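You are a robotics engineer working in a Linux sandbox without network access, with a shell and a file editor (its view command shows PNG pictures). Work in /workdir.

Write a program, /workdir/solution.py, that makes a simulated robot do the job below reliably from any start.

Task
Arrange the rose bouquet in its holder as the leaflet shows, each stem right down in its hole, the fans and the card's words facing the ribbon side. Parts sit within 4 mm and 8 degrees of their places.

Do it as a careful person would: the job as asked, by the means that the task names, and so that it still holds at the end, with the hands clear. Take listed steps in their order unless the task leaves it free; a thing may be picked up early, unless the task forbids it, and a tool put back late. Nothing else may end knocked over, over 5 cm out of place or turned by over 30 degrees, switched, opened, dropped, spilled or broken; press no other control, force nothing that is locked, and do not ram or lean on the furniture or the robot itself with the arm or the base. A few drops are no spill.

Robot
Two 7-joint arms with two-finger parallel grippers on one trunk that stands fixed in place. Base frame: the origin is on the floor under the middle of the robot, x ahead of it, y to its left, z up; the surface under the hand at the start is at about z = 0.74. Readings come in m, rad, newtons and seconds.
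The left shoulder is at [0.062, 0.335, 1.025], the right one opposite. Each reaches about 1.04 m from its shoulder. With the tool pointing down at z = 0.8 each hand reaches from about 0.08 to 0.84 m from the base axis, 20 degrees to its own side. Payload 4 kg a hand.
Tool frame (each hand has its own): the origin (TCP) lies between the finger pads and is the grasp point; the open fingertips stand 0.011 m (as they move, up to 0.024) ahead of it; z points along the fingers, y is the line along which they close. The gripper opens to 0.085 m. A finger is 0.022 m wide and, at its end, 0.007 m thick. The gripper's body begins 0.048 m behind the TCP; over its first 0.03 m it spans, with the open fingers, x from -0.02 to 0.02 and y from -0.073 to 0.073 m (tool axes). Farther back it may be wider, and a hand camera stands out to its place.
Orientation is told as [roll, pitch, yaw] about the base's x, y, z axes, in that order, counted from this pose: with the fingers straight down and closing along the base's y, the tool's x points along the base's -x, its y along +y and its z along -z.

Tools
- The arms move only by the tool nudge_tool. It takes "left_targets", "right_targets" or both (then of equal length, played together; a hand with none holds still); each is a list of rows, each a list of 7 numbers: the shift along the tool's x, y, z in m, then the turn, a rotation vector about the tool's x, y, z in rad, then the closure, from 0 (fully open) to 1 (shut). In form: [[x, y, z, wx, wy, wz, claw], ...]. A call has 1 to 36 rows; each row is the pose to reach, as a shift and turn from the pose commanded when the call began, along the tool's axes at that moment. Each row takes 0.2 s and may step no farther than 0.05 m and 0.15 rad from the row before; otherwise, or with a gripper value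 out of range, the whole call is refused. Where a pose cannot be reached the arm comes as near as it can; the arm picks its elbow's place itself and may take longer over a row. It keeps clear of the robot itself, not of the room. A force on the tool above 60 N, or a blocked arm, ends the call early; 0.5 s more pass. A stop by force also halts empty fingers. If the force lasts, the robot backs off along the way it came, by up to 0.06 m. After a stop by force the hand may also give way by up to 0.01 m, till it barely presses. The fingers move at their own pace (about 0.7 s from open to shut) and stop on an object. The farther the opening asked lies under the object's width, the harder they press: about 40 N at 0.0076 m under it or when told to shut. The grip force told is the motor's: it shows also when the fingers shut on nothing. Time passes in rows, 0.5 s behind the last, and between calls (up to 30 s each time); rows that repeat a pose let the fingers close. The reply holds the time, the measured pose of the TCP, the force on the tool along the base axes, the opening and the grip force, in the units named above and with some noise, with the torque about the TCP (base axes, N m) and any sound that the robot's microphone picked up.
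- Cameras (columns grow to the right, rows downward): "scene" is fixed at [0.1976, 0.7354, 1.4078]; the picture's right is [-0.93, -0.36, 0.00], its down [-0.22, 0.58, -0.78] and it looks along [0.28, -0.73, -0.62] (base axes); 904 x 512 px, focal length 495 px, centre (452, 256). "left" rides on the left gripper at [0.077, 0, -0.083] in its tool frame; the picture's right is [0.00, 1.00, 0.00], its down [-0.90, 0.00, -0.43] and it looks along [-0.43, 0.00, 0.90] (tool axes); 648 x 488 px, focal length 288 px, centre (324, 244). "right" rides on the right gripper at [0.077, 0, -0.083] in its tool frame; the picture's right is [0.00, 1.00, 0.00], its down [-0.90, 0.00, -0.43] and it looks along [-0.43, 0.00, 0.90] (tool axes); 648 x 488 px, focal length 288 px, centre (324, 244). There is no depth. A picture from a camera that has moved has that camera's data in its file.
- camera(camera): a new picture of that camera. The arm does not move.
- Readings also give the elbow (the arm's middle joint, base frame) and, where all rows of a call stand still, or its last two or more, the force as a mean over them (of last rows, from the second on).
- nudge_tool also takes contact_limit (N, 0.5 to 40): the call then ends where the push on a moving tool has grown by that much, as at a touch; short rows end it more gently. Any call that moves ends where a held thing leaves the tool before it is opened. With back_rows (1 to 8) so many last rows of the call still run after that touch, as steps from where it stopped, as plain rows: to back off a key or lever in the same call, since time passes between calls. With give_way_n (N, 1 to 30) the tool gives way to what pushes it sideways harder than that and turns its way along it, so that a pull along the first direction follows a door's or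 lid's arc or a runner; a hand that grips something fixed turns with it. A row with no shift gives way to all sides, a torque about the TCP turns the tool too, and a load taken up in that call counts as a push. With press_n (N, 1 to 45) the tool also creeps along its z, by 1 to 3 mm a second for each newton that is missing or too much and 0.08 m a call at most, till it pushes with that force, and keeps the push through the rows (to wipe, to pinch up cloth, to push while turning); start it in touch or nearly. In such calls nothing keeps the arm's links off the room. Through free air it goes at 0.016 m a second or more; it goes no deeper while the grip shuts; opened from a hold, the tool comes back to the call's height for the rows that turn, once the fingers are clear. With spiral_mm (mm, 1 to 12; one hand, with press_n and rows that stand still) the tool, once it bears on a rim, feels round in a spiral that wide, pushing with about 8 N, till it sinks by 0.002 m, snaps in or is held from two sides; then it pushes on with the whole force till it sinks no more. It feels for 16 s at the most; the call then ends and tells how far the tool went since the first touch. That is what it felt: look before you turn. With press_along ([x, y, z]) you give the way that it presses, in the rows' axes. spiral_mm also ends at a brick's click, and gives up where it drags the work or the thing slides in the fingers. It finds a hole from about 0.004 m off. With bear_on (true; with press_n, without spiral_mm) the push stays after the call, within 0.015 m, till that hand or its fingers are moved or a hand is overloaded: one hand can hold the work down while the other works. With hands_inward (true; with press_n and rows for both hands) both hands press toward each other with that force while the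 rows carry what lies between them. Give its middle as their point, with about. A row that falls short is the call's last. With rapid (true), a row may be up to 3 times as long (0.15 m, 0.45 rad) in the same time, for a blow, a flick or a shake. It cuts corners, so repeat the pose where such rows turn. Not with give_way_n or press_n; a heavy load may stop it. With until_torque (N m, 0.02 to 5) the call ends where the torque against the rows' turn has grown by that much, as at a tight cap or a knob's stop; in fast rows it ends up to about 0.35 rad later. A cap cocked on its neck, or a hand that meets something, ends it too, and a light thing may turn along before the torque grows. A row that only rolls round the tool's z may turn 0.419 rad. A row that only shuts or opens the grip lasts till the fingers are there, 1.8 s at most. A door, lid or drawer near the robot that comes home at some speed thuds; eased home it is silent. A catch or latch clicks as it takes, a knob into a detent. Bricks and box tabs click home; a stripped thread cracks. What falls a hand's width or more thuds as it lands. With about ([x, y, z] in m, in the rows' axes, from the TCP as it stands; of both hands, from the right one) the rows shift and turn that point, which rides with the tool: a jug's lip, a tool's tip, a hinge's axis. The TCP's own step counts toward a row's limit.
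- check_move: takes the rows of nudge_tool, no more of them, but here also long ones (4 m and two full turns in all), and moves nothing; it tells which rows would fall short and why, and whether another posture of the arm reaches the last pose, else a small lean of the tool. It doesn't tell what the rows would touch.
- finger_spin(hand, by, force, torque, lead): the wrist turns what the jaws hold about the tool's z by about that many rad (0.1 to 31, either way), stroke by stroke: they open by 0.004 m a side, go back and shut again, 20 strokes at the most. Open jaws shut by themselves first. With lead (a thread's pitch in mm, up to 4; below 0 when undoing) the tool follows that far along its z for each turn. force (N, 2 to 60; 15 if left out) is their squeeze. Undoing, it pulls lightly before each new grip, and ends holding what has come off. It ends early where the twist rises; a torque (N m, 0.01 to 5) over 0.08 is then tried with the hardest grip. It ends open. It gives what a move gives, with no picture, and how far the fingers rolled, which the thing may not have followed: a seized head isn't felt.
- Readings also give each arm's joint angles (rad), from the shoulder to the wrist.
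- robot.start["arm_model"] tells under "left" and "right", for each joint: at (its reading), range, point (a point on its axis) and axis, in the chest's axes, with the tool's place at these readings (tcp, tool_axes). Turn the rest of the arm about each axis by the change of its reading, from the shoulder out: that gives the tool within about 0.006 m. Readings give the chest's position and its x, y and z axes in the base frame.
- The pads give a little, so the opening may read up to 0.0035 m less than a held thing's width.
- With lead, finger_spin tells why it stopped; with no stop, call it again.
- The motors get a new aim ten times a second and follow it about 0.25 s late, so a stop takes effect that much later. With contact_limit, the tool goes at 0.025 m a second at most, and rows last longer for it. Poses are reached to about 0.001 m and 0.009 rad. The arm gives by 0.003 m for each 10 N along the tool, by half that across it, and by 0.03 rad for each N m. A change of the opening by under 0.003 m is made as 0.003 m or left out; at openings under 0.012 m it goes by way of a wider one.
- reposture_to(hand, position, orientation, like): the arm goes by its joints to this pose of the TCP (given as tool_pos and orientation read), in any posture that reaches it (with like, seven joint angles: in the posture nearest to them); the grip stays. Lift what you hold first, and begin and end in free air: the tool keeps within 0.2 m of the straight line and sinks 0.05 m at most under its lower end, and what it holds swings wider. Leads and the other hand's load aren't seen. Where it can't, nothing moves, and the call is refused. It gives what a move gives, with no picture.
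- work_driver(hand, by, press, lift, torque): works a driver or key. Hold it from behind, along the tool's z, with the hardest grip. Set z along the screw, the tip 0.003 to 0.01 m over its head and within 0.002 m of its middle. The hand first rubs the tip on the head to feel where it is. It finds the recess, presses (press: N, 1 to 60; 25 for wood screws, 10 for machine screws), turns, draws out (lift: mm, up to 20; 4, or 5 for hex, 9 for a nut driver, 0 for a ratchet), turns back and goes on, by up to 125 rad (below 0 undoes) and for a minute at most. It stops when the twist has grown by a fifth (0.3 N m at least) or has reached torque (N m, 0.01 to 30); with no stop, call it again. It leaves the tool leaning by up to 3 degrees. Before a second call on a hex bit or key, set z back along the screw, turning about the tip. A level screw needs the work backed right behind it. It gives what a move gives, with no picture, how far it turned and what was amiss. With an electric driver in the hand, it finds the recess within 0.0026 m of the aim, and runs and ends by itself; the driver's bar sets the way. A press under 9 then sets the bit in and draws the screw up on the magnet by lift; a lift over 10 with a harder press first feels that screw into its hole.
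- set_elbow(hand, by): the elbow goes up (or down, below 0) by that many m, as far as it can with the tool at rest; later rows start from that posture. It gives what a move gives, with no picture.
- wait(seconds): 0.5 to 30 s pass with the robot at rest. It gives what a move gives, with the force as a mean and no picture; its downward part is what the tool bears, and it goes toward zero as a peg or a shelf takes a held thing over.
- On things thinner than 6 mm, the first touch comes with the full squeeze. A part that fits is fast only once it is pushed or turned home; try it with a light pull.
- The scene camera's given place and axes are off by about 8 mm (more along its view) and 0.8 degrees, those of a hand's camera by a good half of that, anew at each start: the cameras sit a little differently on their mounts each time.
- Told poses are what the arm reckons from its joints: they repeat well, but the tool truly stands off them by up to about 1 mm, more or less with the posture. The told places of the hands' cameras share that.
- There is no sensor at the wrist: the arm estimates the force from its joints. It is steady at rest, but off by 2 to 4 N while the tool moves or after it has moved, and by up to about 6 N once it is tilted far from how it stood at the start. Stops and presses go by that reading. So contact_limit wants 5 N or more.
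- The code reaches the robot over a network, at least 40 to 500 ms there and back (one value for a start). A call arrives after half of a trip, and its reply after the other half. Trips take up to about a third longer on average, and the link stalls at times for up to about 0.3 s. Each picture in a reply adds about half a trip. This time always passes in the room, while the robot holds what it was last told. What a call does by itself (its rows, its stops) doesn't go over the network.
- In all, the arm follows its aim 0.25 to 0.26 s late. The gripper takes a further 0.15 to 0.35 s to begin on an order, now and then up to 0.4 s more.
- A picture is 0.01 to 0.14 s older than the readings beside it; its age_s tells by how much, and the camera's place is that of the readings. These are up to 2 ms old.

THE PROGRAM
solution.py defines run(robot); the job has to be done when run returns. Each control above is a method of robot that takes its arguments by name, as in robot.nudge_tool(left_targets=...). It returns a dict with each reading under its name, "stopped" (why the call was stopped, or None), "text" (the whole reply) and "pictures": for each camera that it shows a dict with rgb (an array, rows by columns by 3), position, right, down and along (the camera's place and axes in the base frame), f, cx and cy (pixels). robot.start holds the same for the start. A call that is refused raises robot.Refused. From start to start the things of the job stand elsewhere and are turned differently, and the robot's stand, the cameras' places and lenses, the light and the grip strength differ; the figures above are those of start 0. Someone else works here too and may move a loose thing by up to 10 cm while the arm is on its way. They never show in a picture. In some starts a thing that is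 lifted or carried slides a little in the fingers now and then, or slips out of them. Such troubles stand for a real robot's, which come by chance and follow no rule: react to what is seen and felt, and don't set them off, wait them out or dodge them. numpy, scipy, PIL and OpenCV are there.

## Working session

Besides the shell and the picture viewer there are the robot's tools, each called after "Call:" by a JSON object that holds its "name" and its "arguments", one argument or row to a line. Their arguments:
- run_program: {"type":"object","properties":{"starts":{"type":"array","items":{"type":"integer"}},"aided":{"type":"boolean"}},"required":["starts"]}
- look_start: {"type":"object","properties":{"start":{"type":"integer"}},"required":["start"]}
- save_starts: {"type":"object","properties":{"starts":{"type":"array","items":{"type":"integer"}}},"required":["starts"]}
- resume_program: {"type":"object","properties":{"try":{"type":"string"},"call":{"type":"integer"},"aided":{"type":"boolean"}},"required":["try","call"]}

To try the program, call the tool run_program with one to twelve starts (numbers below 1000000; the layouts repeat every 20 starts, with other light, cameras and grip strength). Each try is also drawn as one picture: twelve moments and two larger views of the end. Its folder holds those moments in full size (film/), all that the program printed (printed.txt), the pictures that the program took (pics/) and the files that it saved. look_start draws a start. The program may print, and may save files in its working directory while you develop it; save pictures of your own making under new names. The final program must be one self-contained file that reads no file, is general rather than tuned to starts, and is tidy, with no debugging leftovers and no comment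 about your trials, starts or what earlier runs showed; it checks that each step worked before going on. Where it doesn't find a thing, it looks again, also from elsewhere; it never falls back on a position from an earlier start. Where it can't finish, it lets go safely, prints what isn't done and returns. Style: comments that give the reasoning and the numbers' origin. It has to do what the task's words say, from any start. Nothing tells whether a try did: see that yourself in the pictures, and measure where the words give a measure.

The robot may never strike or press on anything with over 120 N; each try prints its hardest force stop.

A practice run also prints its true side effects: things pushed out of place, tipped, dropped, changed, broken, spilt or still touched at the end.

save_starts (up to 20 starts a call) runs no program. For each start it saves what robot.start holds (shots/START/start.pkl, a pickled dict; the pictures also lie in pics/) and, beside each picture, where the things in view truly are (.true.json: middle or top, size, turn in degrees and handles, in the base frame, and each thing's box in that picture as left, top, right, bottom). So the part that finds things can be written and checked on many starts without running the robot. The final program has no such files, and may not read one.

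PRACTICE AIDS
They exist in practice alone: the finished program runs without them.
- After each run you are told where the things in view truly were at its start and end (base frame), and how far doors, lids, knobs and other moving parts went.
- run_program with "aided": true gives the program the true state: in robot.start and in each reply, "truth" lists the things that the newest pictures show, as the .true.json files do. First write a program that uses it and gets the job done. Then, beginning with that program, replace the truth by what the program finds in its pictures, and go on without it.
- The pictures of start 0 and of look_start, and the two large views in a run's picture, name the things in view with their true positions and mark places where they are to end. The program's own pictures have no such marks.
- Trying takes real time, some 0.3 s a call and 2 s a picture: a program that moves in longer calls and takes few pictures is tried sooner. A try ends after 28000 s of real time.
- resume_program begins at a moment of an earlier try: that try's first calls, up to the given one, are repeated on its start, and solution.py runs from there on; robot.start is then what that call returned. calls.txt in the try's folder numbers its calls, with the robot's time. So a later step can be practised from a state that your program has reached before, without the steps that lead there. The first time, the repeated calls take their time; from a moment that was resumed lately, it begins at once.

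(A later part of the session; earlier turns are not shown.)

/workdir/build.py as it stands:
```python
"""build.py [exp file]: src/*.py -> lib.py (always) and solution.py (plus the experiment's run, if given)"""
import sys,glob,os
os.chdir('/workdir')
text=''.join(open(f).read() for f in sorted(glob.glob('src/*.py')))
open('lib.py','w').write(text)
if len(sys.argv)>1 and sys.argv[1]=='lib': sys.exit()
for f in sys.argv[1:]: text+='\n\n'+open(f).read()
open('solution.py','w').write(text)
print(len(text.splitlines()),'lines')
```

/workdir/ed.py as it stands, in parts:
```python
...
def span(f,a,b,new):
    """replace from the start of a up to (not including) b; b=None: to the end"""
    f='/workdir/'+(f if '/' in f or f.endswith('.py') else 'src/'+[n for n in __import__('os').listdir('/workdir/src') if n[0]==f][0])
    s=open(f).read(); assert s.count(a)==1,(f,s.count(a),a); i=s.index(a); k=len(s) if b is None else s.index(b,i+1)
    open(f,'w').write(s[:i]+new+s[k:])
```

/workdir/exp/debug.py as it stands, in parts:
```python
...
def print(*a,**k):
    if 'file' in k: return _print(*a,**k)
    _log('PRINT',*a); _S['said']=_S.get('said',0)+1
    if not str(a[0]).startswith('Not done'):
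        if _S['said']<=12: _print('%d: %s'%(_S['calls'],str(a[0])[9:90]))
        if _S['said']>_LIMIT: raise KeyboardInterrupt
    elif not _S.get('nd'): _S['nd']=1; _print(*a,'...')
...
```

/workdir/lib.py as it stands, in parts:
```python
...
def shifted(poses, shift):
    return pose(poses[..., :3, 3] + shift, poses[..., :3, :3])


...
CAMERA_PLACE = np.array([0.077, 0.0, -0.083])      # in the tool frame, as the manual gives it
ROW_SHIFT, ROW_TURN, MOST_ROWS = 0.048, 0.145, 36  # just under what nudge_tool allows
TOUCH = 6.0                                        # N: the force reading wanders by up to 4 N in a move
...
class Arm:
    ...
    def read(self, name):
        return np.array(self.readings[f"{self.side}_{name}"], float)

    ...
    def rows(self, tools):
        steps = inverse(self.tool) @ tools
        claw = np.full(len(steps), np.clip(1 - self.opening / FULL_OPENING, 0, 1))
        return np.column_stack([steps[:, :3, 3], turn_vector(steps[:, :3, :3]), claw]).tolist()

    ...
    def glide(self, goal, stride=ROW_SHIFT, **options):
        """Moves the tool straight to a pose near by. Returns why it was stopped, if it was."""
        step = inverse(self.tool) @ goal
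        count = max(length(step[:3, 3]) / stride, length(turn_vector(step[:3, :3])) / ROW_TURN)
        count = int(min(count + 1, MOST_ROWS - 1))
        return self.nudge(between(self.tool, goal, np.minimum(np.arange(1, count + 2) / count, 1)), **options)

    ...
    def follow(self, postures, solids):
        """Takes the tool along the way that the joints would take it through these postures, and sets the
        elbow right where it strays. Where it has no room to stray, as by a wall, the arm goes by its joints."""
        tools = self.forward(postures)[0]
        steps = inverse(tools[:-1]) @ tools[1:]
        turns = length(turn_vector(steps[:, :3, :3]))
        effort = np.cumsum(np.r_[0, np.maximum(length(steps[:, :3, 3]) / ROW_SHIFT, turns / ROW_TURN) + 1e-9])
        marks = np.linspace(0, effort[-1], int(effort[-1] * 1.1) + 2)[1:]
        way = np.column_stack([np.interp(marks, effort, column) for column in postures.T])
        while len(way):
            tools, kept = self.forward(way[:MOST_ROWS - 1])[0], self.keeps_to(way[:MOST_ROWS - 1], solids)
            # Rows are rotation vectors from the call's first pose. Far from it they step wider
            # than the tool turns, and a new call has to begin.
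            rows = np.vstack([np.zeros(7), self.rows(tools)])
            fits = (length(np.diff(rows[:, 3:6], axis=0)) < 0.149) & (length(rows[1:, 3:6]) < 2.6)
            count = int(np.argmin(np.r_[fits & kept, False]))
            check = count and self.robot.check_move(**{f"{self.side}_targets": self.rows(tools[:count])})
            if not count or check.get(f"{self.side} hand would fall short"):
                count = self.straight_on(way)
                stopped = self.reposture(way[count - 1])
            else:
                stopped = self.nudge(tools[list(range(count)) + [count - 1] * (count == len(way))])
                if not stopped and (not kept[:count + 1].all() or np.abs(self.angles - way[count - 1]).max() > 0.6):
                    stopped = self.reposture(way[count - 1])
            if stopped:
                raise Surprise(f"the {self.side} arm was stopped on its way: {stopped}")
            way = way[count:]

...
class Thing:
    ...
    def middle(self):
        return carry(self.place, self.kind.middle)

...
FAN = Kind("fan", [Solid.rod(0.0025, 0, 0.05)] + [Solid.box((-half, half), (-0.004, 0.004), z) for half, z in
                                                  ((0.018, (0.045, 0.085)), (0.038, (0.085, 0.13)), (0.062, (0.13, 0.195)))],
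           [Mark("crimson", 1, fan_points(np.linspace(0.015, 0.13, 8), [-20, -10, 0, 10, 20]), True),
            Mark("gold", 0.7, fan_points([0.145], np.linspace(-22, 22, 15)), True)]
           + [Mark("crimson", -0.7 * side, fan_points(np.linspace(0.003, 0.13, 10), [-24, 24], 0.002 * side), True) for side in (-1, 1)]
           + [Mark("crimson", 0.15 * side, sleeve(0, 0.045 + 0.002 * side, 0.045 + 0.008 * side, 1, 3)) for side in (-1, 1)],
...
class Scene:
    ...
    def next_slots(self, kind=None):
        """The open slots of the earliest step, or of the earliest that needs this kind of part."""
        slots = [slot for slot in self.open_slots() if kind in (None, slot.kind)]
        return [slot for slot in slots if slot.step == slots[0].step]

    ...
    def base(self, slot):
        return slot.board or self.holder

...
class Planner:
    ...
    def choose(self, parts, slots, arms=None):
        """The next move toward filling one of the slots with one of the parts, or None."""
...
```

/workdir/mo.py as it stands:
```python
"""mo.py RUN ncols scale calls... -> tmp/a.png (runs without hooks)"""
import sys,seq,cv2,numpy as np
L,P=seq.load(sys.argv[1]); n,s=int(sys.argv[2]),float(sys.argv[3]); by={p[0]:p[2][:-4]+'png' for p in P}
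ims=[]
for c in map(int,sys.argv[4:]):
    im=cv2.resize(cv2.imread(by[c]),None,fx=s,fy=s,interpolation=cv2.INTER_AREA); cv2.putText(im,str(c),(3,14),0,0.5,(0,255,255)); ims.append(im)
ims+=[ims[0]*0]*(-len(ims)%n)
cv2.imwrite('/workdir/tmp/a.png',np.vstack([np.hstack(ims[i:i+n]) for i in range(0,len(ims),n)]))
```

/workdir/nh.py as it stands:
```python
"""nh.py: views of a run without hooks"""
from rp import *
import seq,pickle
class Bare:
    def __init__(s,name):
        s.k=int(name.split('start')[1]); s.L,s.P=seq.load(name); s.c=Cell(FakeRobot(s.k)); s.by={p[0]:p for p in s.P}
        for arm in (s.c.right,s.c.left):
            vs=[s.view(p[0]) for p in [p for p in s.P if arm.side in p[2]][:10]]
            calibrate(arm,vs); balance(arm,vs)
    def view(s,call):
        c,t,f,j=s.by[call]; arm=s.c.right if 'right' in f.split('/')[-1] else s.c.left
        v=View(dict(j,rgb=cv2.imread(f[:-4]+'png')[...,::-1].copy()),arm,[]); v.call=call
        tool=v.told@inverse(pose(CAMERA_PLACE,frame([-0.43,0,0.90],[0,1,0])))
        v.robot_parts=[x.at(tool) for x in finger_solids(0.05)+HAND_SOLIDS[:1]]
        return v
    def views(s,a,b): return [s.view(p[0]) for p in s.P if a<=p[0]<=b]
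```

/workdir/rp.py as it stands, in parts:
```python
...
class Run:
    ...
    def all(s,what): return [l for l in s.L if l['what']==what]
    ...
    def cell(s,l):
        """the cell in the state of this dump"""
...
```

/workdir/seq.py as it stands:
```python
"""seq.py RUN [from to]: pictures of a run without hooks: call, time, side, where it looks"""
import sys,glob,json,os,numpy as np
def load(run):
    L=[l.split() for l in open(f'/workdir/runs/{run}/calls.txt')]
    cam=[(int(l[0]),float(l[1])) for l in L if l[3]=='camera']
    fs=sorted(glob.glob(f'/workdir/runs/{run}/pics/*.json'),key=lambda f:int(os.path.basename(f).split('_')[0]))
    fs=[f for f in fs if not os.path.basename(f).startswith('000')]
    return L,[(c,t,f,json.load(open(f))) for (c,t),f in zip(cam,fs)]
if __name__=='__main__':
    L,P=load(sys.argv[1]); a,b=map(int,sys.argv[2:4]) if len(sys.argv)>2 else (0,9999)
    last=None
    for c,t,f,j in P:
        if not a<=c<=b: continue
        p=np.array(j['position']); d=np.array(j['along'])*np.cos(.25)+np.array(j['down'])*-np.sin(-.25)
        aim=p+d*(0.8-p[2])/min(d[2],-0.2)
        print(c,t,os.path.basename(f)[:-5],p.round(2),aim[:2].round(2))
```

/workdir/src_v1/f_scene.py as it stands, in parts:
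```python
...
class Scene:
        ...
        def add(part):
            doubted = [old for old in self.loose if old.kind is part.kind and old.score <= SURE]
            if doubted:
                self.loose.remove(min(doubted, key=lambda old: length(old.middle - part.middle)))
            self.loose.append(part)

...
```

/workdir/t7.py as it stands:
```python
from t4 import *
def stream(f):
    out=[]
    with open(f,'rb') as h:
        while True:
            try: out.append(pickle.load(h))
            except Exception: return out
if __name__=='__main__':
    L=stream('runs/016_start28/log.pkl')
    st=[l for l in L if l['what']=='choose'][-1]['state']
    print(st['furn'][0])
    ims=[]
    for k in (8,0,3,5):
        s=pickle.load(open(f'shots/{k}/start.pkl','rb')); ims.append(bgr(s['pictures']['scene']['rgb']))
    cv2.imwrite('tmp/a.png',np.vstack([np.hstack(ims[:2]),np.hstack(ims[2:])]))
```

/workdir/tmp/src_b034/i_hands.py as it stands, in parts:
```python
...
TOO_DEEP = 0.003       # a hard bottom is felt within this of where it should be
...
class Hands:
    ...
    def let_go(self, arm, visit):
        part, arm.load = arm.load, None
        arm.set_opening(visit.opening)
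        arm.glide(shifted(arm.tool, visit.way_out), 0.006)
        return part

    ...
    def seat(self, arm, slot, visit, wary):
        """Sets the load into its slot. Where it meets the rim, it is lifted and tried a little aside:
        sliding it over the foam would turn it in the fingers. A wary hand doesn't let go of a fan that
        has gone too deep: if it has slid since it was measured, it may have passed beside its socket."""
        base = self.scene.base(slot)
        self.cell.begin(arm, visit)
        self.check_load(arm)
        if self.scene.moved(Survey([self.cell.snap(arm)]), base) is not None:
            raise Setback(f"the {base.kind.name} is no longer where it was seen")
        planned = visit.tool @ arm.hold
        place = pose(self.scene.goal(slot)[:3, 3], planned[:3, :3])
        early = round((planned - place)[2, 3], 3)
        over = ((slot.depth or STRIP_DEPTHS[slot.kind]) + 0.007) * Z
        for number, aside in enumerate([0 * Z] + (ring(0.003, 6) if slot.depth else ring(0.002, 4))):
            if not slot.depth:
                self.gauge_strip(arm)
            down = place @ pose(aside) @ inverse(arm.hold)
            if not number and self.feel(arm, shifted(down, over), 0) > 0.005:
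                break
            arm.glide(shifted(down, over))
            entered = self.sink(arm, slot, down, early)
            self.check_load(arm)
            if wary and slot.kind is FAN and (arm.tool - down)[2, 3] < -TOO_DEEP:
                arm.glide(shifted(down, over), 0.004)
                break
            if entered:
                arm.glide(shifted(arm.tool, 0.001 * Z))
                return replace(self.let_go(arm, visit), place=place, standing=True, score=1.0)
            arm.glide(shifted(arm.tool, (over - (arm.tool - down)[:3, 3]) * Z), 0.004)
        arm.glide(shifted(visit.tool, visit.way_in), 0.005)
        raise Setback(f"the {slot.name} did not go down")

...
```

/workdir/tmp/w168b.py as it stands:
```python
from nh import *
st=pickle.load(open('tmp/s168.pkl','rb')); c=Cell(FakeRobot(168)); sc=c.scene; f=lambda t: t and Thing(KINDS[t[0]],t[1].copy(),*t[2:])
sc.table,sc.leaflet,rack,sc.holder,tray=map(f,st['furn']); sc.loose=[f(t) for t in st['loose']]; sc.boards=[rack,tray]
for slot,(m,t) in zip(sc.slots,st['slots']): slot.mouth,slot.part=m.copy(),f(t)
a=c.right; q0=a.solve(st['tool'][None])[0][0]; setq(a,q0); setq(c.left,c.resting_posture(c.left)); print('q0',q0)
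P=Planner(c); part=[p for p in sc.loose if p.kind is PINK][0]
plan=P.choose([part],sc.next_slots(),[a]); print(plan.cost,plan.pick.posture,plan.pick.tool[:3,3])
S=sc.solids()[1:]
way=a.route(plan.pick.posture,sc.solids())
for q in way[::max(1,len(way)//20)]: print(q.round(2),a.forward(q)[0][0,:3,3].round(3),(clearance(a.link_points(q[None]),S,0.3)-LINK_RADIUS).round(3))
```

```bash
cd /workdir && grep -A9 "> seat euc" runs/033_start163/trace.txt | cut -c1-200 | head -22; python3 - <<'EOF'
import glob,re,collections,numpy as np
st=collections.defaultdict(list)
for f in sorted(glob.glob('runs/02[5-9]_*/trace.txt')+glob.glob('runs/03[0-3]_*/trace.txt')):
    L=open(f).read().split('\n'); i=0
    for i,l in enumerate(L):
        m=re.search(r'> seat (.*) goal',l)
        if not m: continue
        name=m.group(1); k=i+1; rows=[]
        while k<len(L) and 'let_go' not in L[k] and 'SETBACK' not in L[k]: rows.append(L[k]); k+=1
        if k>=len(L): continue
        six=[r for r in rows if 'nudge 6.0' in r]; t=sum('stopped' in r for r in six)
        hard=sum('nudge 12.0' in r for r in rows)
        sev=[r for r in rows if 'nudge 7.0' in r]
        off=re.search(r'off \[(.*)\]',L[k]); off=float(off.group(1).split()[2]) if off else L[k][-40:]
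        kind='park' if name.startswith('part') else [w for w in ('rose','sprig','card','fan','strip') if w in name][0]
        st[kind].append((f[5:17],int(l.split()[0]),t,hard,off,('F' if 'stopped' in sev[-1] else 'notfelt') if sev else 'early'))
for k,v in st.items():
    print(k,len(v),'pokes',dict(collections.Counter(x[2] for x in v)),dict(collections.Counter(x[5] for x in v)))
    if k not in('strip',): 
        for x in v:
            if x[2] or x[5]=='notfelt': print('     ',x)
EOF
```

```text
1003 1646.2  > seat eucalyptus sprig in hole 1 of the back row goal [ 0.6391 -0.0327  0.794 ]
1008 1656.4      r repos  [ 0.5631 -0.1683  0.9279] F [ 0.4 -2.   0.3] w4.8 g38 
1011 1658.0   < moved holder moved False 0.36 pics [1011] [0.0s]
1012 1664.4      r nudge 6.0 [ 0.6453 -0.0488  0.8891] F [ 1.  -2.4 -0.6] w4.8 g38 
1013 1665.3      r nudge 6.0 [ 0.6454 -0.0488  0.8894] F [ 1.2 -2.3 -0.7] w4.8 g38 
1015 1672.2      r nudge 6.0 [ 0.6448 -0.0494  0.8583] F [ 0.7 -1.  -0.1] w4.8 g38 
1016 1673.2   > let_go off [-1.2  0.1  4.4] mm
1017 1674.8       r nudge  [ 0.6443 -0.049   0.8597] F [-0.3 -1.6  0.2] w12.8 g0 
1018 1677.5  > choose 1
1018 1677.5  < choose right eucal@[ 0.731 -0.36   0.755] t91 s0.91 slant 90 w0.034 cost 5.6 -> LAY [2.1s]
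--
1103 1809.0  > seat eucalyptus sprig in hole 5 of the back row goal [ 0.4603 -0.05    0.794 ]
1108 1818.4   < moved holder moved False 0.33 pics [1108] [0.0s]
1109 1824.7      r nudge 6.0 [ 0.4583 -0.0701  0.8855] F [-1.1 -2.6 -1.1] w4.8 g38 
1110 1825.6      r nudge 6.0 [ 0.4584 -0.0701  0.8856] F [ 1.4 -3.6 -0.7] w4.8 g37 
1112 1832.5      r nudge 6.0 [ 0.4572 -0.0697  0.8552] F [ 0.7 -3.5 -1.4] w4.8 g38 
1113 1833.5   > let_go off [-1.   0.2  4. ] mm
1114 1835.0       r nudge  [ 0.457  -0.0698  0.8563] F [ 0.9 -3.6 -1.3] w12.8 g0 
1115 1838.0  > choose 1
1115 1838.0  < choose right card@[ 0.677 -0.36   0.828] t2 s0.71 slant 0 w0.002 cost 0.1 -> card in hole 3 of the back row [0.4s]
1115 1838.0  > inspect right
strip 80 pokes {0: 72, 4: 1, 5: 5, 3: 1, 2: 1} {'F': 74, 'early': 6}
rose 232 pokes {0: 219, 1: 12, 5: 1} {'F': 221, 'early': 10, 'notfelt': 1}
      ('025_start127', 1273, 1, 0, -3.5, 'F')
      ('025_start129', 559, 1, 0, 0.9, 'F')
      ('026_start131', 607, 1, 0, 0.1, 'F')
      ('026_start134', 2222, 1, 0, 'hole 4 of the middle row did not go down', 'early')
      ('026_start134', 2449, 1, 0, 'n hole 4 of the back row did not go down', 'early')
      ('026_start134', 2490, 1, 0, 'n hole 4 of the back row did not go down', 'early')
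      ('026_start134', 2522, 1, 0, 'n hole 4 of the back row did not go down', 'early')
      ('026_start134', 2557, 1, 0, 'n hole 4 of the back row did not go down', 'early')
      ('026_start134', 2657, 1, 0, 'n hole 4 of the back row did not go down', 'early')
      ('026_start134', 2685, 1, 0, 'n hole 4 of the back row did not go down', 'early')
      ('026_start134', 2713, 1, 0, 'n hole 4 of the back row did not go down', 'early')
      ('028_start157', 928, 0, 0, -9.3, 'notfelt')
      ('028_start159', 546, 5, 0, -2.1, 'F')
      ('028_start159', 777, 1, 0, 'hole 2 of the middle row did not go down', 'early')
sprig 60 pokes {0: 56, 7: 3, 2: 1} {'F': 29, 'early': 28, 'notfelt': 3}
      ('025_start128', 1245, 0, 0, -8.7, 'notfelt')
      ('025_start129', 1270, 7, 0, 'n hole 1 of the back row did not go down', 'early')
      ('026_start131', 1253, 0, 0, -8.7, 'notfelt')
      ('026_start132', 993, 2, 0, 2.0, 'F')
      ('026_start135', 1382, 7, 0, 'n hole 1 of the back row did not go down', 'early')
      ('033_start161', 1274, 0, 0, -8.9, 'notfelt')
      ('033_start165', 1087, 7, 0, 'n hole 5 of the back row did not go down', 'early')
card 34 pokes {0: 33, 2: 1} {'F': 26, 'early': 5, 'notfelt': 3}
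      ('026_start131', 2395, 2, 0, 2.9, 'F')
      ('027_start144', 2763, 0, 0, -10.4, 'notfelt')
      ('028_start157', 1302, 0, 0, -9.6, 'notfelt')
      ('028_start160', 1140, 0, 0, -8.9, 'notfelt')
fan 59 pokes {0: 50, 2: 1, 4: 3, 7: 2, 6: 1, 5: 2} {'F': 48, 'early': 11}
      ('025_start125', 1244, 2, 0, -4.3, 'F')
      ('025_start126', 1186, 4, 0, 2.3, 'F')
      ('025_start129', 1886, 4, 0, 4.9, 'early')
      ('026_start131', 2654, 7, 0, 'seat the fan in socket 1 did not go down', 'early')
      ('026_start132', 1792, 7, 0, 'seat the fan in the rack did not go down', 'early')
      ('026_start132', 1830, 6, 0, 4.3, 'early')
      ('026_start133', 1563, 5, 0, -2.5, 'F')
      ('026_start133', 2110, 5, 0, 3.9, 'early')
      ('033_start164', 2613, 4, 0, 1.9, 'F')
park 36 pokes {0: 18, 3: 1, 4: 4, 7: 9, 2: 1, 5: 1, 1: 2} {'early': 19, 'F': 17}
      ('027_start136', 1707, 3, 0, 0.3, 'F')
      ('027_start141', 759, 4, 0, 5.4, 'early')
      ('027_start142', 421, 7, 0, " part in the fans' stand did not go down", 'early')
      ('027_start142', 462, 7, 0, " part in the fans' stand did not go down", 'early')
      ('027_start142', 500, 7, 0, " part in the fans' stand did not go down", 'early')
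      ('027_start142', 538, 7, 0, " part in the fans' stand did not go down", 'early')
      ('027_start143', 717, 2, 0, 5.6, 'early')
      ('027_start144', 432, 5, 0, 5.7, 'early')
      ('027_start144', 1768, 7, 0, " part in the fans' stand did not go down", 'early')
      ('027_start144', 1806, 7, 0, " part in the fans' stand did not go down", 'early')
      ('027_start144', 1844, 7, 0, " part in the fans' stand did not go down", 'early')
      ('027_start144', 1882, 7, 0, " part in the fans' stand did not go down", 'early')
      ('027_start144', 1971, 4, 0, 5.7, 'early')
      ('027_start144', 2049, 7, 0, " part in the fans' stand did not go down", 'early')
      ('027_start144', 2264, 4, 0, 4.1, 'early')
      ('028_start147', 565, 4, 0, 1.4, 'F')
      ('028_start159', 1134, 1, 0, 'eat the part in the rack did not go down', 'early')
      ('028_start159', 1154, 1, 0, 2.3, 'F')
```

```bash
cd /workdir && grep -B8 -A8 "nudge 12.0" runs/02[5-9]_*/trace.txt runs/03[0-3]_*/trace.txt | cut -c1-220 | head -30
```

```text
runs/026_start134/trace.txt- 167  241.1  < gauge_strip tip [-0.   0.  -1.9] tilt [0.2 0. ] mediu@[0.414 0.315 0.848] t0 s0.00 err[ 0.8  0.3 -0.4] tt1 [0.1s]
runs/026_start134/trace.txt- 167  241.1  > seat medium strip goal [0.4732 0.0081 0.81  ]
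runs/026_start134/trace.txt- 170  244.7   < follow holder moved False 0.29 pics [170] [0.0s]
runs/026_start134/trace.txt- 171  244.7   < gauge_strip tip [ 0.6  0.  -2.2] tilt [0.2 0. ] mediu@[0.472 0.008 0.877] t0 s0.00 err[-0.5 -0.  -0.4] tt0 [0.1s]
runs/026_start134/trace.txt- 172  248.4      l nudge 6.0 [0.4735 0.0079 0.8768] F [0.6 1.3 1.6] w25.7 g31 
runs/026_start134/trace.txt- 173  249.4      l nudge 6.0 [0.4735 0.0078 0.877 ] F [0.  0.5 2.7] w25.7 g30 
runs/026_start134/trace.txt- 175  258.4      l nudge 6.0 [0.4734 0.0079 0.8258] F [0.4 0.1 4.3] w25.7 g31 
runs/026_start134/trace.txt- 176  259.8      l nudge 7.0 [0.4734 0.008  0.8258] F [-0.3  0.7  3.9] w25.7 g31 stopped in row 4 (left hand): the force on the tool changed by as much
runs/026_start134/trace.txt: 177  261.9      l nudge 12.0 [0.4738 0.0079 0.8259] F [1.1 1.2 2.6] w25.7 g31 stopped in row 7 (left hand): the force on the tool changed by as much
runs/026_start134/trace.txt- 178  262.9   > let_go off [0.2 0.6 7.4] mm
runs/026_start134/trace.txt- 179  264.8       l nudge  [0.4734 0.0087 0.827 ] F [ 0.6  0.2 -0.2] w50.5 g0 
runs/026_start134/trace.txt- 180  267.9  > choose 1
runs/026_start134/trace.txt- 180  267.9  < choose left tall @[0.487 0.316 0.789] t0 s0.92 err[ 0.5 -0.4 -0.5] tt0 slant 0 w0.044 cost 0.7 -> tall strip [0.6s]
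runs/026_start134/trace.txt- 180  267.9  > inspect left
runs/026_start134/trace.txt- 189  280.8   < follow holder moved False 0.74 pics [183, 186, 189] [0.1s]
runs/026_start134/trace.txt- 189  280.8   < measure_holes holde@[0.481 0.008 0.775] t0 s0.58 err[ 0.3  0.3 -0. ] tt0 3:[ 1.1 -0.2] 4:[1.1 0.2] 5:[1.  0.7] 6:[-0.6 -0.7] 7:[-0.7 -0.4] 8:[-0.7 -0.1] 9:[-0.8  0.2] 15:[0. 0.
runs/026_start134/trace.txt- 189  280.8  > look_closely left tall @[0.487 0.316 0.789] t0 s0.92 err[ 0.5 -0.4 -0.5] tt0
```

```bash
cd /workdir && python3 - <<'EOF'
import seq,numpy as np
for run in ('034_start168','034_start171','034_start172','034_start173'):
    L,P=seq.load(run)
    z=np.array([j['position'][2] for *_,j in P]); hi=z>1.07
    t=np.array([p[1] for p in P]); i=0; out=[]
    while i<len(z):
        k=i
        while k<len(z) and hi[k]: k+=1
        if k-i>=18: out.append((P[i][0],P[k-1][0],k-i))
        i=k+1
    print(run,out)
EOF
```

```text
034_start168 [(13, 145, 40), (534, 597, 20), (1052, 1118, 20), (1380, 1895, 146)]
034_start171 [(13, 76, 20), (1398, 1479, 26)]
034_start172 [(13, 79, 20), (969, 1031, 20), (1246, 1315, 20), (1530, 1593, 20), (1720, 1792, 20), (2110, 2182, 22)]
034_start173 [(10, 73, 20), (1215, 1275, 20), (1446, 1512, 20)]
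```

```bash
cd /workdir && cat > tmp/e8.py <<'EOF'
from ed import *
span('i','''        """Sets the load into its slot. Where''','        base = self.scene.base(slot)','''        """Sets the load into its slot. Where it meets the rim, it is lifted and tried a little aside:
        sliding it over the foam would turn it in the fingers.

        A wary hand gives up as soon as the load seems to have slid since it was measured: when a stem
        misses its hole in the foam, or when a fan goes too deep, as it would beside its socket.
        """
''')
span('i','            if wary and slot.kind is FAN and','        arm.glide(shifted(visit.tool, visit.way_in), 0.005)','''            slid = wary and (slot.foam and not entered or slot.kind is FAN and (arm.tool - down)[2, 3] < -TOO_DEEP)
            if entered and not slid:
                arm.glide(shifted(arm.tool, 0.001 * Z))
                return replace(self.let_go(arm, visit), place=place, standing=True, score=1.0)
            arm.glide(shifted(arm.tool, (over - (arm.tool - down)[:3, 3]) * Z), 0.004)
            if slid:
                break
''')
EOF
python3 - <<'EOF'
exec(open('tmp/e8.py').read())
EOF
sed -n '/def seat/,/def lay_down/p' src/i_hands.py; python3 seq.py 034_start172 925 972 | cut -c1-70;  python3 seq.py 034_start172 1150 1250 | cut -c1-70
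```

```text
    def seat(self, arm, slot, visit, wary):
        """Sets the load into its slot. Where it meets the rim, it is lifted and tried a little aside:
        sliding it over the foam would turn it in the fingers.

        A wary hand gives up as soon as the load seems to have slid since it was measured: when a stem
        misses its hole in the foam, or when a fan goes too deep, as it would beside its socket.
        """
        base = self.scene.base(slot)
        self.cell.begin(arm, visit)
        self.check_load(arm)
        if self.scene.moved(Survey([self.cell.snap(arm)]), base) is not None:
            raise Setback(f"the {base.kind.name} is no longer where it was seen")
        planned = visit.tool @ arm.hold
        place = pose(self.scene.goal(slot)[:3, 3], planned[:3, :3])
        early = round((planned - place)[2, 3], 3)
        over = ((slot.depth or STRIP_DEPTHS[slot.kind]) + 0.007) * Z
        for number, aside in enumerate([0 * Z] + (ring(0.003, 6) if slot.depth else ring(0.002, 4))):
            if not slot.depth:
                self.gauge_strip(arm)
            down = place @ pose(aside) @ inverse(arm.hold)
            if not number and self.feel(arm, shifted(down, over), 0) > 0.005:
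                break
            arm.glide(shifted(down, over))
            entered = self.sink(arm, slot, down, early)
            self.check_load(arm)
            slid = wary and (slot.foam and not entered or slot.kind is FAN and (arm.tool - down)[2, 3] < -TOO_DEEP)
            if entered and not slid:
                arm.glide(shifted(arm.tool, 0.001 * Z))
                return replace(self.let_go(arm, visit), place=place, standing=True, score=1.0)
            arm.glide(shifted(arm.tool, (over - (arm.tool - down)[:3, 3]) * Z), 0.004)
            if slid:
                break
        arm.glide(shifted(visit.tool, visit.way_in), 0.005)
        raise Setback(f"the {slot.name} did not go down")

    def lay_down(self, arm, near):
927 1540.6 988_left [0.47 0.06 1.06] [0.45 0.33]
930 1544.9 991_left [0.52 0.17 1.06] [0.3  0.02]
933 1548.2 994_left [0.4  0.16 1.06] [ 0.53 -0.04]
936 1551.9 997_left [ 0.54 -0.05  1.  ] [ 0.55 -0.23]
939 1554.8 1000_left [ 0.72 -0.03  1.  ] [ 0.47 -0.16]
942 1558.2 1003_left [ 0.66 -0.14  1.  ] [ 0.6  -0.03]
945 1559.8 1006_left [ 0.62 -0.16  1.03] [0.63 0.  ]
953 1570.4 1014_left [ 0.6  -0.11  0.97] [ 0.64 -0.12]
969 1593.6 1030_right [ 0.54 -0.42  1.16] [ 0.77 -0.26]
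972 1596.1 1033_right [ 0.3  -0.41  1.13] [ 0.82 -0.05]
1150 1880.7 1215_right [ 0.42 -0.42  0.97] [ 0.65 -0.38]
1156 1886.3 1221_right [ 0.52 -0.53  0.99] [ 0.57 -0.33]
1159 1890.0 1224_right [ 0.66 -0.48  0.97] [ 0.38 -0.41]
1162 1893.5 1227_right [ 0.57 -0.33  0.97] [ 0.5  -0.61]
1167 1921.2 1232_right [ 0.54 -0.34  0.86] [ 0.56 -0.49]
1178 1940.1 1243_right [ 0.51 -0.23  1.  ] [ 0.46 -0.15]
1189 1964.3 1254_left [0.62 0.19 1.06] [0.42 0.02]
1195 1971.5 1260_left [0.58 0.07 1.06] [0.54 0.34]
1198 1974.8 1264_left [0.5  0.17 1.06] [0.74 0.21]
1204 1980.9 1270_left [ 0.4  -0.09  1.08] [ 0.73 -0.25]
1207 1984.8 1273_left [ 0.43 -0.24  1.1 ] [0.47 0.03]
1210 1987.9 1276_left [ 0.58 -0.13  1.08] [ 0.22 -0.14]
1217 1997.8 1283_left [ 0.5  -0.23  1.05] [ 0.43 -0.12]
1230 2023.8 1296_right [0.5  0.11 0.97] [0.51 0.93]
1232 2026.9 1298_right [0.5  0.11 0.97] [0.51 0.93]
1234 2030.1 1300_right [0.5  0.11 0.97] [0.51 0.93]
1246 2045.6 1312_right [ 0.55 -0.44  1.15] [ 0.71 -0.2 ]
1249 2047.8 1315_right [ 0.37 -0.47  1.13] [0.7  0.04]
```

```bash
cd /workdir && python3 seq.py 034_start172 1440 1535 | cut -c1-70;  python3 seq.py 034_start172 1595 1725 | cut -c1-70; python3 mo.py 034_start172 4 0.6 939 945 953 1217 1230 1232 1234 1246; sed -n '953,969p;1217,1246p' runs/034_start172/calls.txt | sed 's/nudge_tool/n/;s/check_move/c/;s/ s / /' | tr '\n' ';'
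```

```text
1447 2385.3 1516_right [0.5  0.11 0.97] [0.51 0.94]
1449 2388.4 1518_right [0.5  0.11 0.97] [0.51 0.94]
1451 2391.6 1520_right [0.5  0.11 0.97] [0.51 0.94]
1453 2394.8 1522_right [0.5  0.11 0.97] [0.51 0.94]
1461 2407.2 1530_left [0.67 0.14 1.17] [0.48 0.24]
1474 2437.8 1543_right [0.54 0.07 1.06] [0.37 0.1 ]
1477 2440.1 1546_right [0.53 0.15 1.07] [0.41 0.02]
1483 2446.2 1553_right [0.45 0.16 1.06] [ 0.62 -0.01]
1486 2450.2 1556_right [ 0.51 -0.28  1.11] [ 0.89 -0.4 ]
1489 2453.7 1559_right [ 0.67 -0.15  1.11] [ 0.49 -0.59]
1492 2458.2 1562_right [ 0.7  -0.35  1.11] [0.41 0.02]
1497 2463.5 1567_right [ 0.61 -0.31  1.05] [ 0.62 -0.17]
1511 2486.1 1581_left [ 0.49 -0.04  0.92] [ 0.6  -0.59]
1513 2489.3 1583_left [ 0.49 -0.04  0.92] [ 0.6  -0.59]
1515 2492.4 1585_left [ 0.49 -0.04  0.92] [ 0.6  -0.59]
1517 2495.6 1587_left [ 0.49 -0.04  0.92] [ 0.6  -0.59]
1530 2518.9 1600_right [ 0.28 -0.36  1.13] [ 0.86 -0.15]
1533 2521.8 1603_right [ 0.58 -0.44  1.15] [ 0.63 -0.16]
1596 2584.2 1667_right [ 0.49 -0.08  0.98] [ 0.73 -0.05]
1602 2590.9 1673_right [0.53 0.09 0.98] [ 0.56 -0.15]
1605 2593.5 1676_right [0.66 0.03 1.  ] [ 0.48 -0.08]
1608 2597.2 1679_right [ 0.66 -0.12  0.98] [0.51 0.13]
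1615 2605.5 1686_right [ 0.7  -0.06  0.89] [0.58 0.  ]
1632 2644.8 1703_right [ 0.41 -0.21  1.  ] [ 0.52 -0.07]
1635 2648.1 1706_right [ 0.53 -0.23  1.  ] [ 0.37 -0.1 ]
1641 2655.3 1712_right [ 0.49 -0.11  1.  ] [ 0.45 -0.32]
1644 2658.1 1715_right [ 0.56 -0.34  0.96] [ 0.5  -0.59]
1649 2668.8 1720_right [ 0.41 -0.43  0.96] [ 0.47 -0.56]
1654 2680.4 1725_right [ 0.65 -0.49  0.96] [ 0.4  -0.42]
1657 2683.6 1728_right [ 0.47 -0.57  0.96] [ 0.49 -0.35]
1662 2693.2 1733_right [ 0.55 -0.45  0.93] [ 0.52 -0.48]
1670 2710.6 1741_right [ 0.55 -0.29  0.9 ] [0.29 0.13]
1681 2733.9 1753_right [0.54 0.07 1.06] [0.37 0.11]
1684 2736.0 1756_right [0.54 0.15 1.07] [0.41 0.02]
1687 2739.3 1759_right [0.45 0.15 1.06] [ 0.62 -0.01]
1693 2747.3 1765_right [ 0.37 -0.22  1.11] [ 0.59 -0.35]
1696 2750.3 1768_right [ 0.5  -0.07  1.11] [ 0.42 -0.53]
1699 2754.6 1771_right [ 0.57 -0.26  1.11] [0.2  0.04]
1704 2760.8 1776_right [ 0.56 -0.12  1.02] [ 0.34 -0.31]
1720 2786.9 1792_right [ 0.51 -0.17  1.15] [ 0.75 -0.26]
1723 2789.2 1795_right [ 0.27 -0.21  1.13] [ 0.86 -0.39]
953 1570.4 camera;954 1573.9 n;955 1576.1 n;956 1577.1 n;957 1578.7 n;958 1581.2 n;959 1582.3 wait;960 1583.4 wait;961 1584.5 wait;962 1585.6 wait;963 1586.7 wait;964 1587.8 wait;965 1588.9 wait;966 1590.0 wait;967 1590.8 c;968 1593.5 n;969 1593.6 camera;1217 1997.8 camera;1218 2001.1 n;1219 2003.3 n;1220 2004.3 n;1221 2006.1 n;1222 2009.8 n;1223 2011.1 c;1224 2015.4 n;1225 2015.6 c;1226 2020.4 n;1227 2020.5 c;1228 2022.7 n;1229 2023.7 n;1230 2023.8 camera;1231 2026.8 n;1232 2026.9 camera;1233 2030.0 n;1234 2030.1 camera;1235 2032.1 n;1236 2033.2 wait;1237 2034.3 wait;1238 2035.4 wait;1239 2036.5 wait;1240 2037.5 wait;1241 2038.7 wait;1242 2039.8 wait;1243 2040.8 wait;1244 2041.7 c;1245 2045.5 n;1246 2045.6 camera;
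```

View /workdir/tmp/a.png

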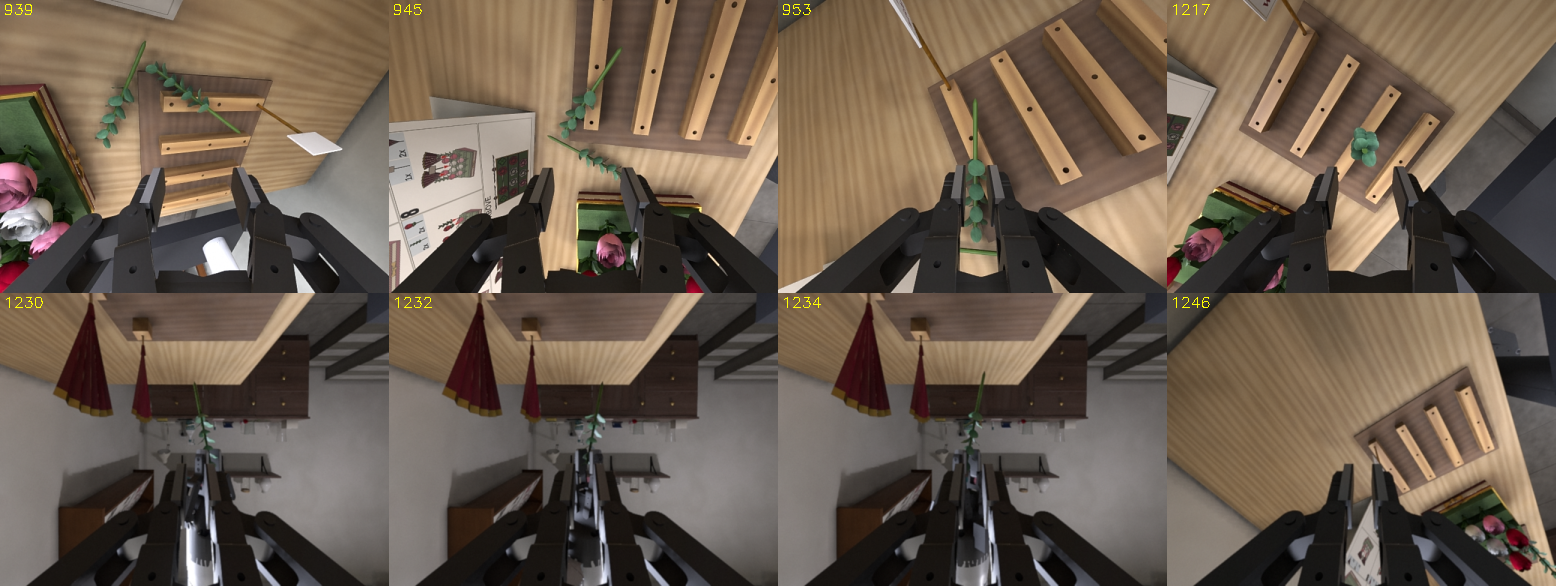

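```bash
cd /workdir && python3 build.py lib && cat > tmp/reg.py <<'EOF'
from rp import *
import time,lib
for name in NAMES:
    r=Run(name); out=[]; t=time.time()
    T=open(f'runs/{name}/trace.txt').read().split('\n')
    olds=[l for l in T if '< choose' in l]
    ch=r.all('choose'); seen=set()
    for l,o in zip(ch,olds):
        if ' cost ' not in o: continue
        key=o.split('choose')[1].split('@')[0]+o.split('->')[1][:30]
        if key in seen: continue
        seen.add(key)
        c=r.cell(l); P=Planner(c); P.failures=l['failures']
        side=o.split('choose')[1].split()[0]
        p=P.choose([c.scene.loose[i] for i in l['parts']],c.scene.next_slots(),[getattr(c,side)])
        oc=float(o.split(' cost ')[1].split()[0])
        if not p or abs(p.cost-oc)>0.35: out.append((l['call'],oc,p and round(p.cost,1),p and p.part.middle.round(2).tolist(),p and (p.slot.name[:10] if p.slot else 'LAY'),o.split('->')[1][:10]))
    print(name,len(seen),round(time.time()-t),*out,sep='\n    ' if out else ' ',flush=True)
EOF
(python3 - <<'EOF'
NAMES=['033_start161','033_start165','028_start157']
exec(open('tmp/reg.py').read())
EOF
) > tmp/r1.txt 2>&1 &
(python3 - <<'EOF'
NAMES=['033_start163','033_start178','028_start159']
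exec(open('tmp/reg.py').read())
EOF
) > tmp/r2.txt 2>&1; wait; cat tmp/r1.txt tmp/r2.txt; python3 - <<'EOF'
exec(open('tmp/w168b.py').read().replace("for q in way[::","for q in way[:0:"))
EOF
```

```text
033_start161
    35
    242
    (1083, 1.7, np.float64(2.3), [0.39, -0.69, 0.76], 'eucalyptus', ' eucalyptu')
033_start165 27 107
028_start157
    28
    88
    (781, 2.8, np.float64(3.3), [0.52, -0.53, 0.76], 'red rose i', ' red rose ')
033_start163
    32
    70
    (841, 1.7, np.float64(2.9), [0.47, -0.58, 0.76], 'red rose i', ' red rose ')
033_start178
    29
    135
    (424, 1.8, np.float64(2.4), [0.34, -0.7, 0.76], 'pink rose ', ' pink rose')
    (726, 2.4, np.float64(3.5), [0.34, -0.7, 0.76], 'white rose', ' white ros')
028_start159
    31
    118
    (919, 1.9, np.float64(2.6), [0.48, -0.54, 0.76], 'red rose i', ' red rose ')
q0 [-0.6596  0.4196 -0.0207  1.8286 -0.4003  0.7513 -1.8588]
3.384013351391241 [-1.1835  0.7017 -0.1895  2.2516 -1.6127  0.6001 -0.0735] [ 0.4703 -0.549   0.772 ]
```

```bash
cd /workdir && python3 build.py exp/debug.py && rm -rf tmp/src_b036 && cp -r src tmp/src_b036 && grep -c "straight_on\|elbow_room" solution.py
```

```text
2740 lines
5
```

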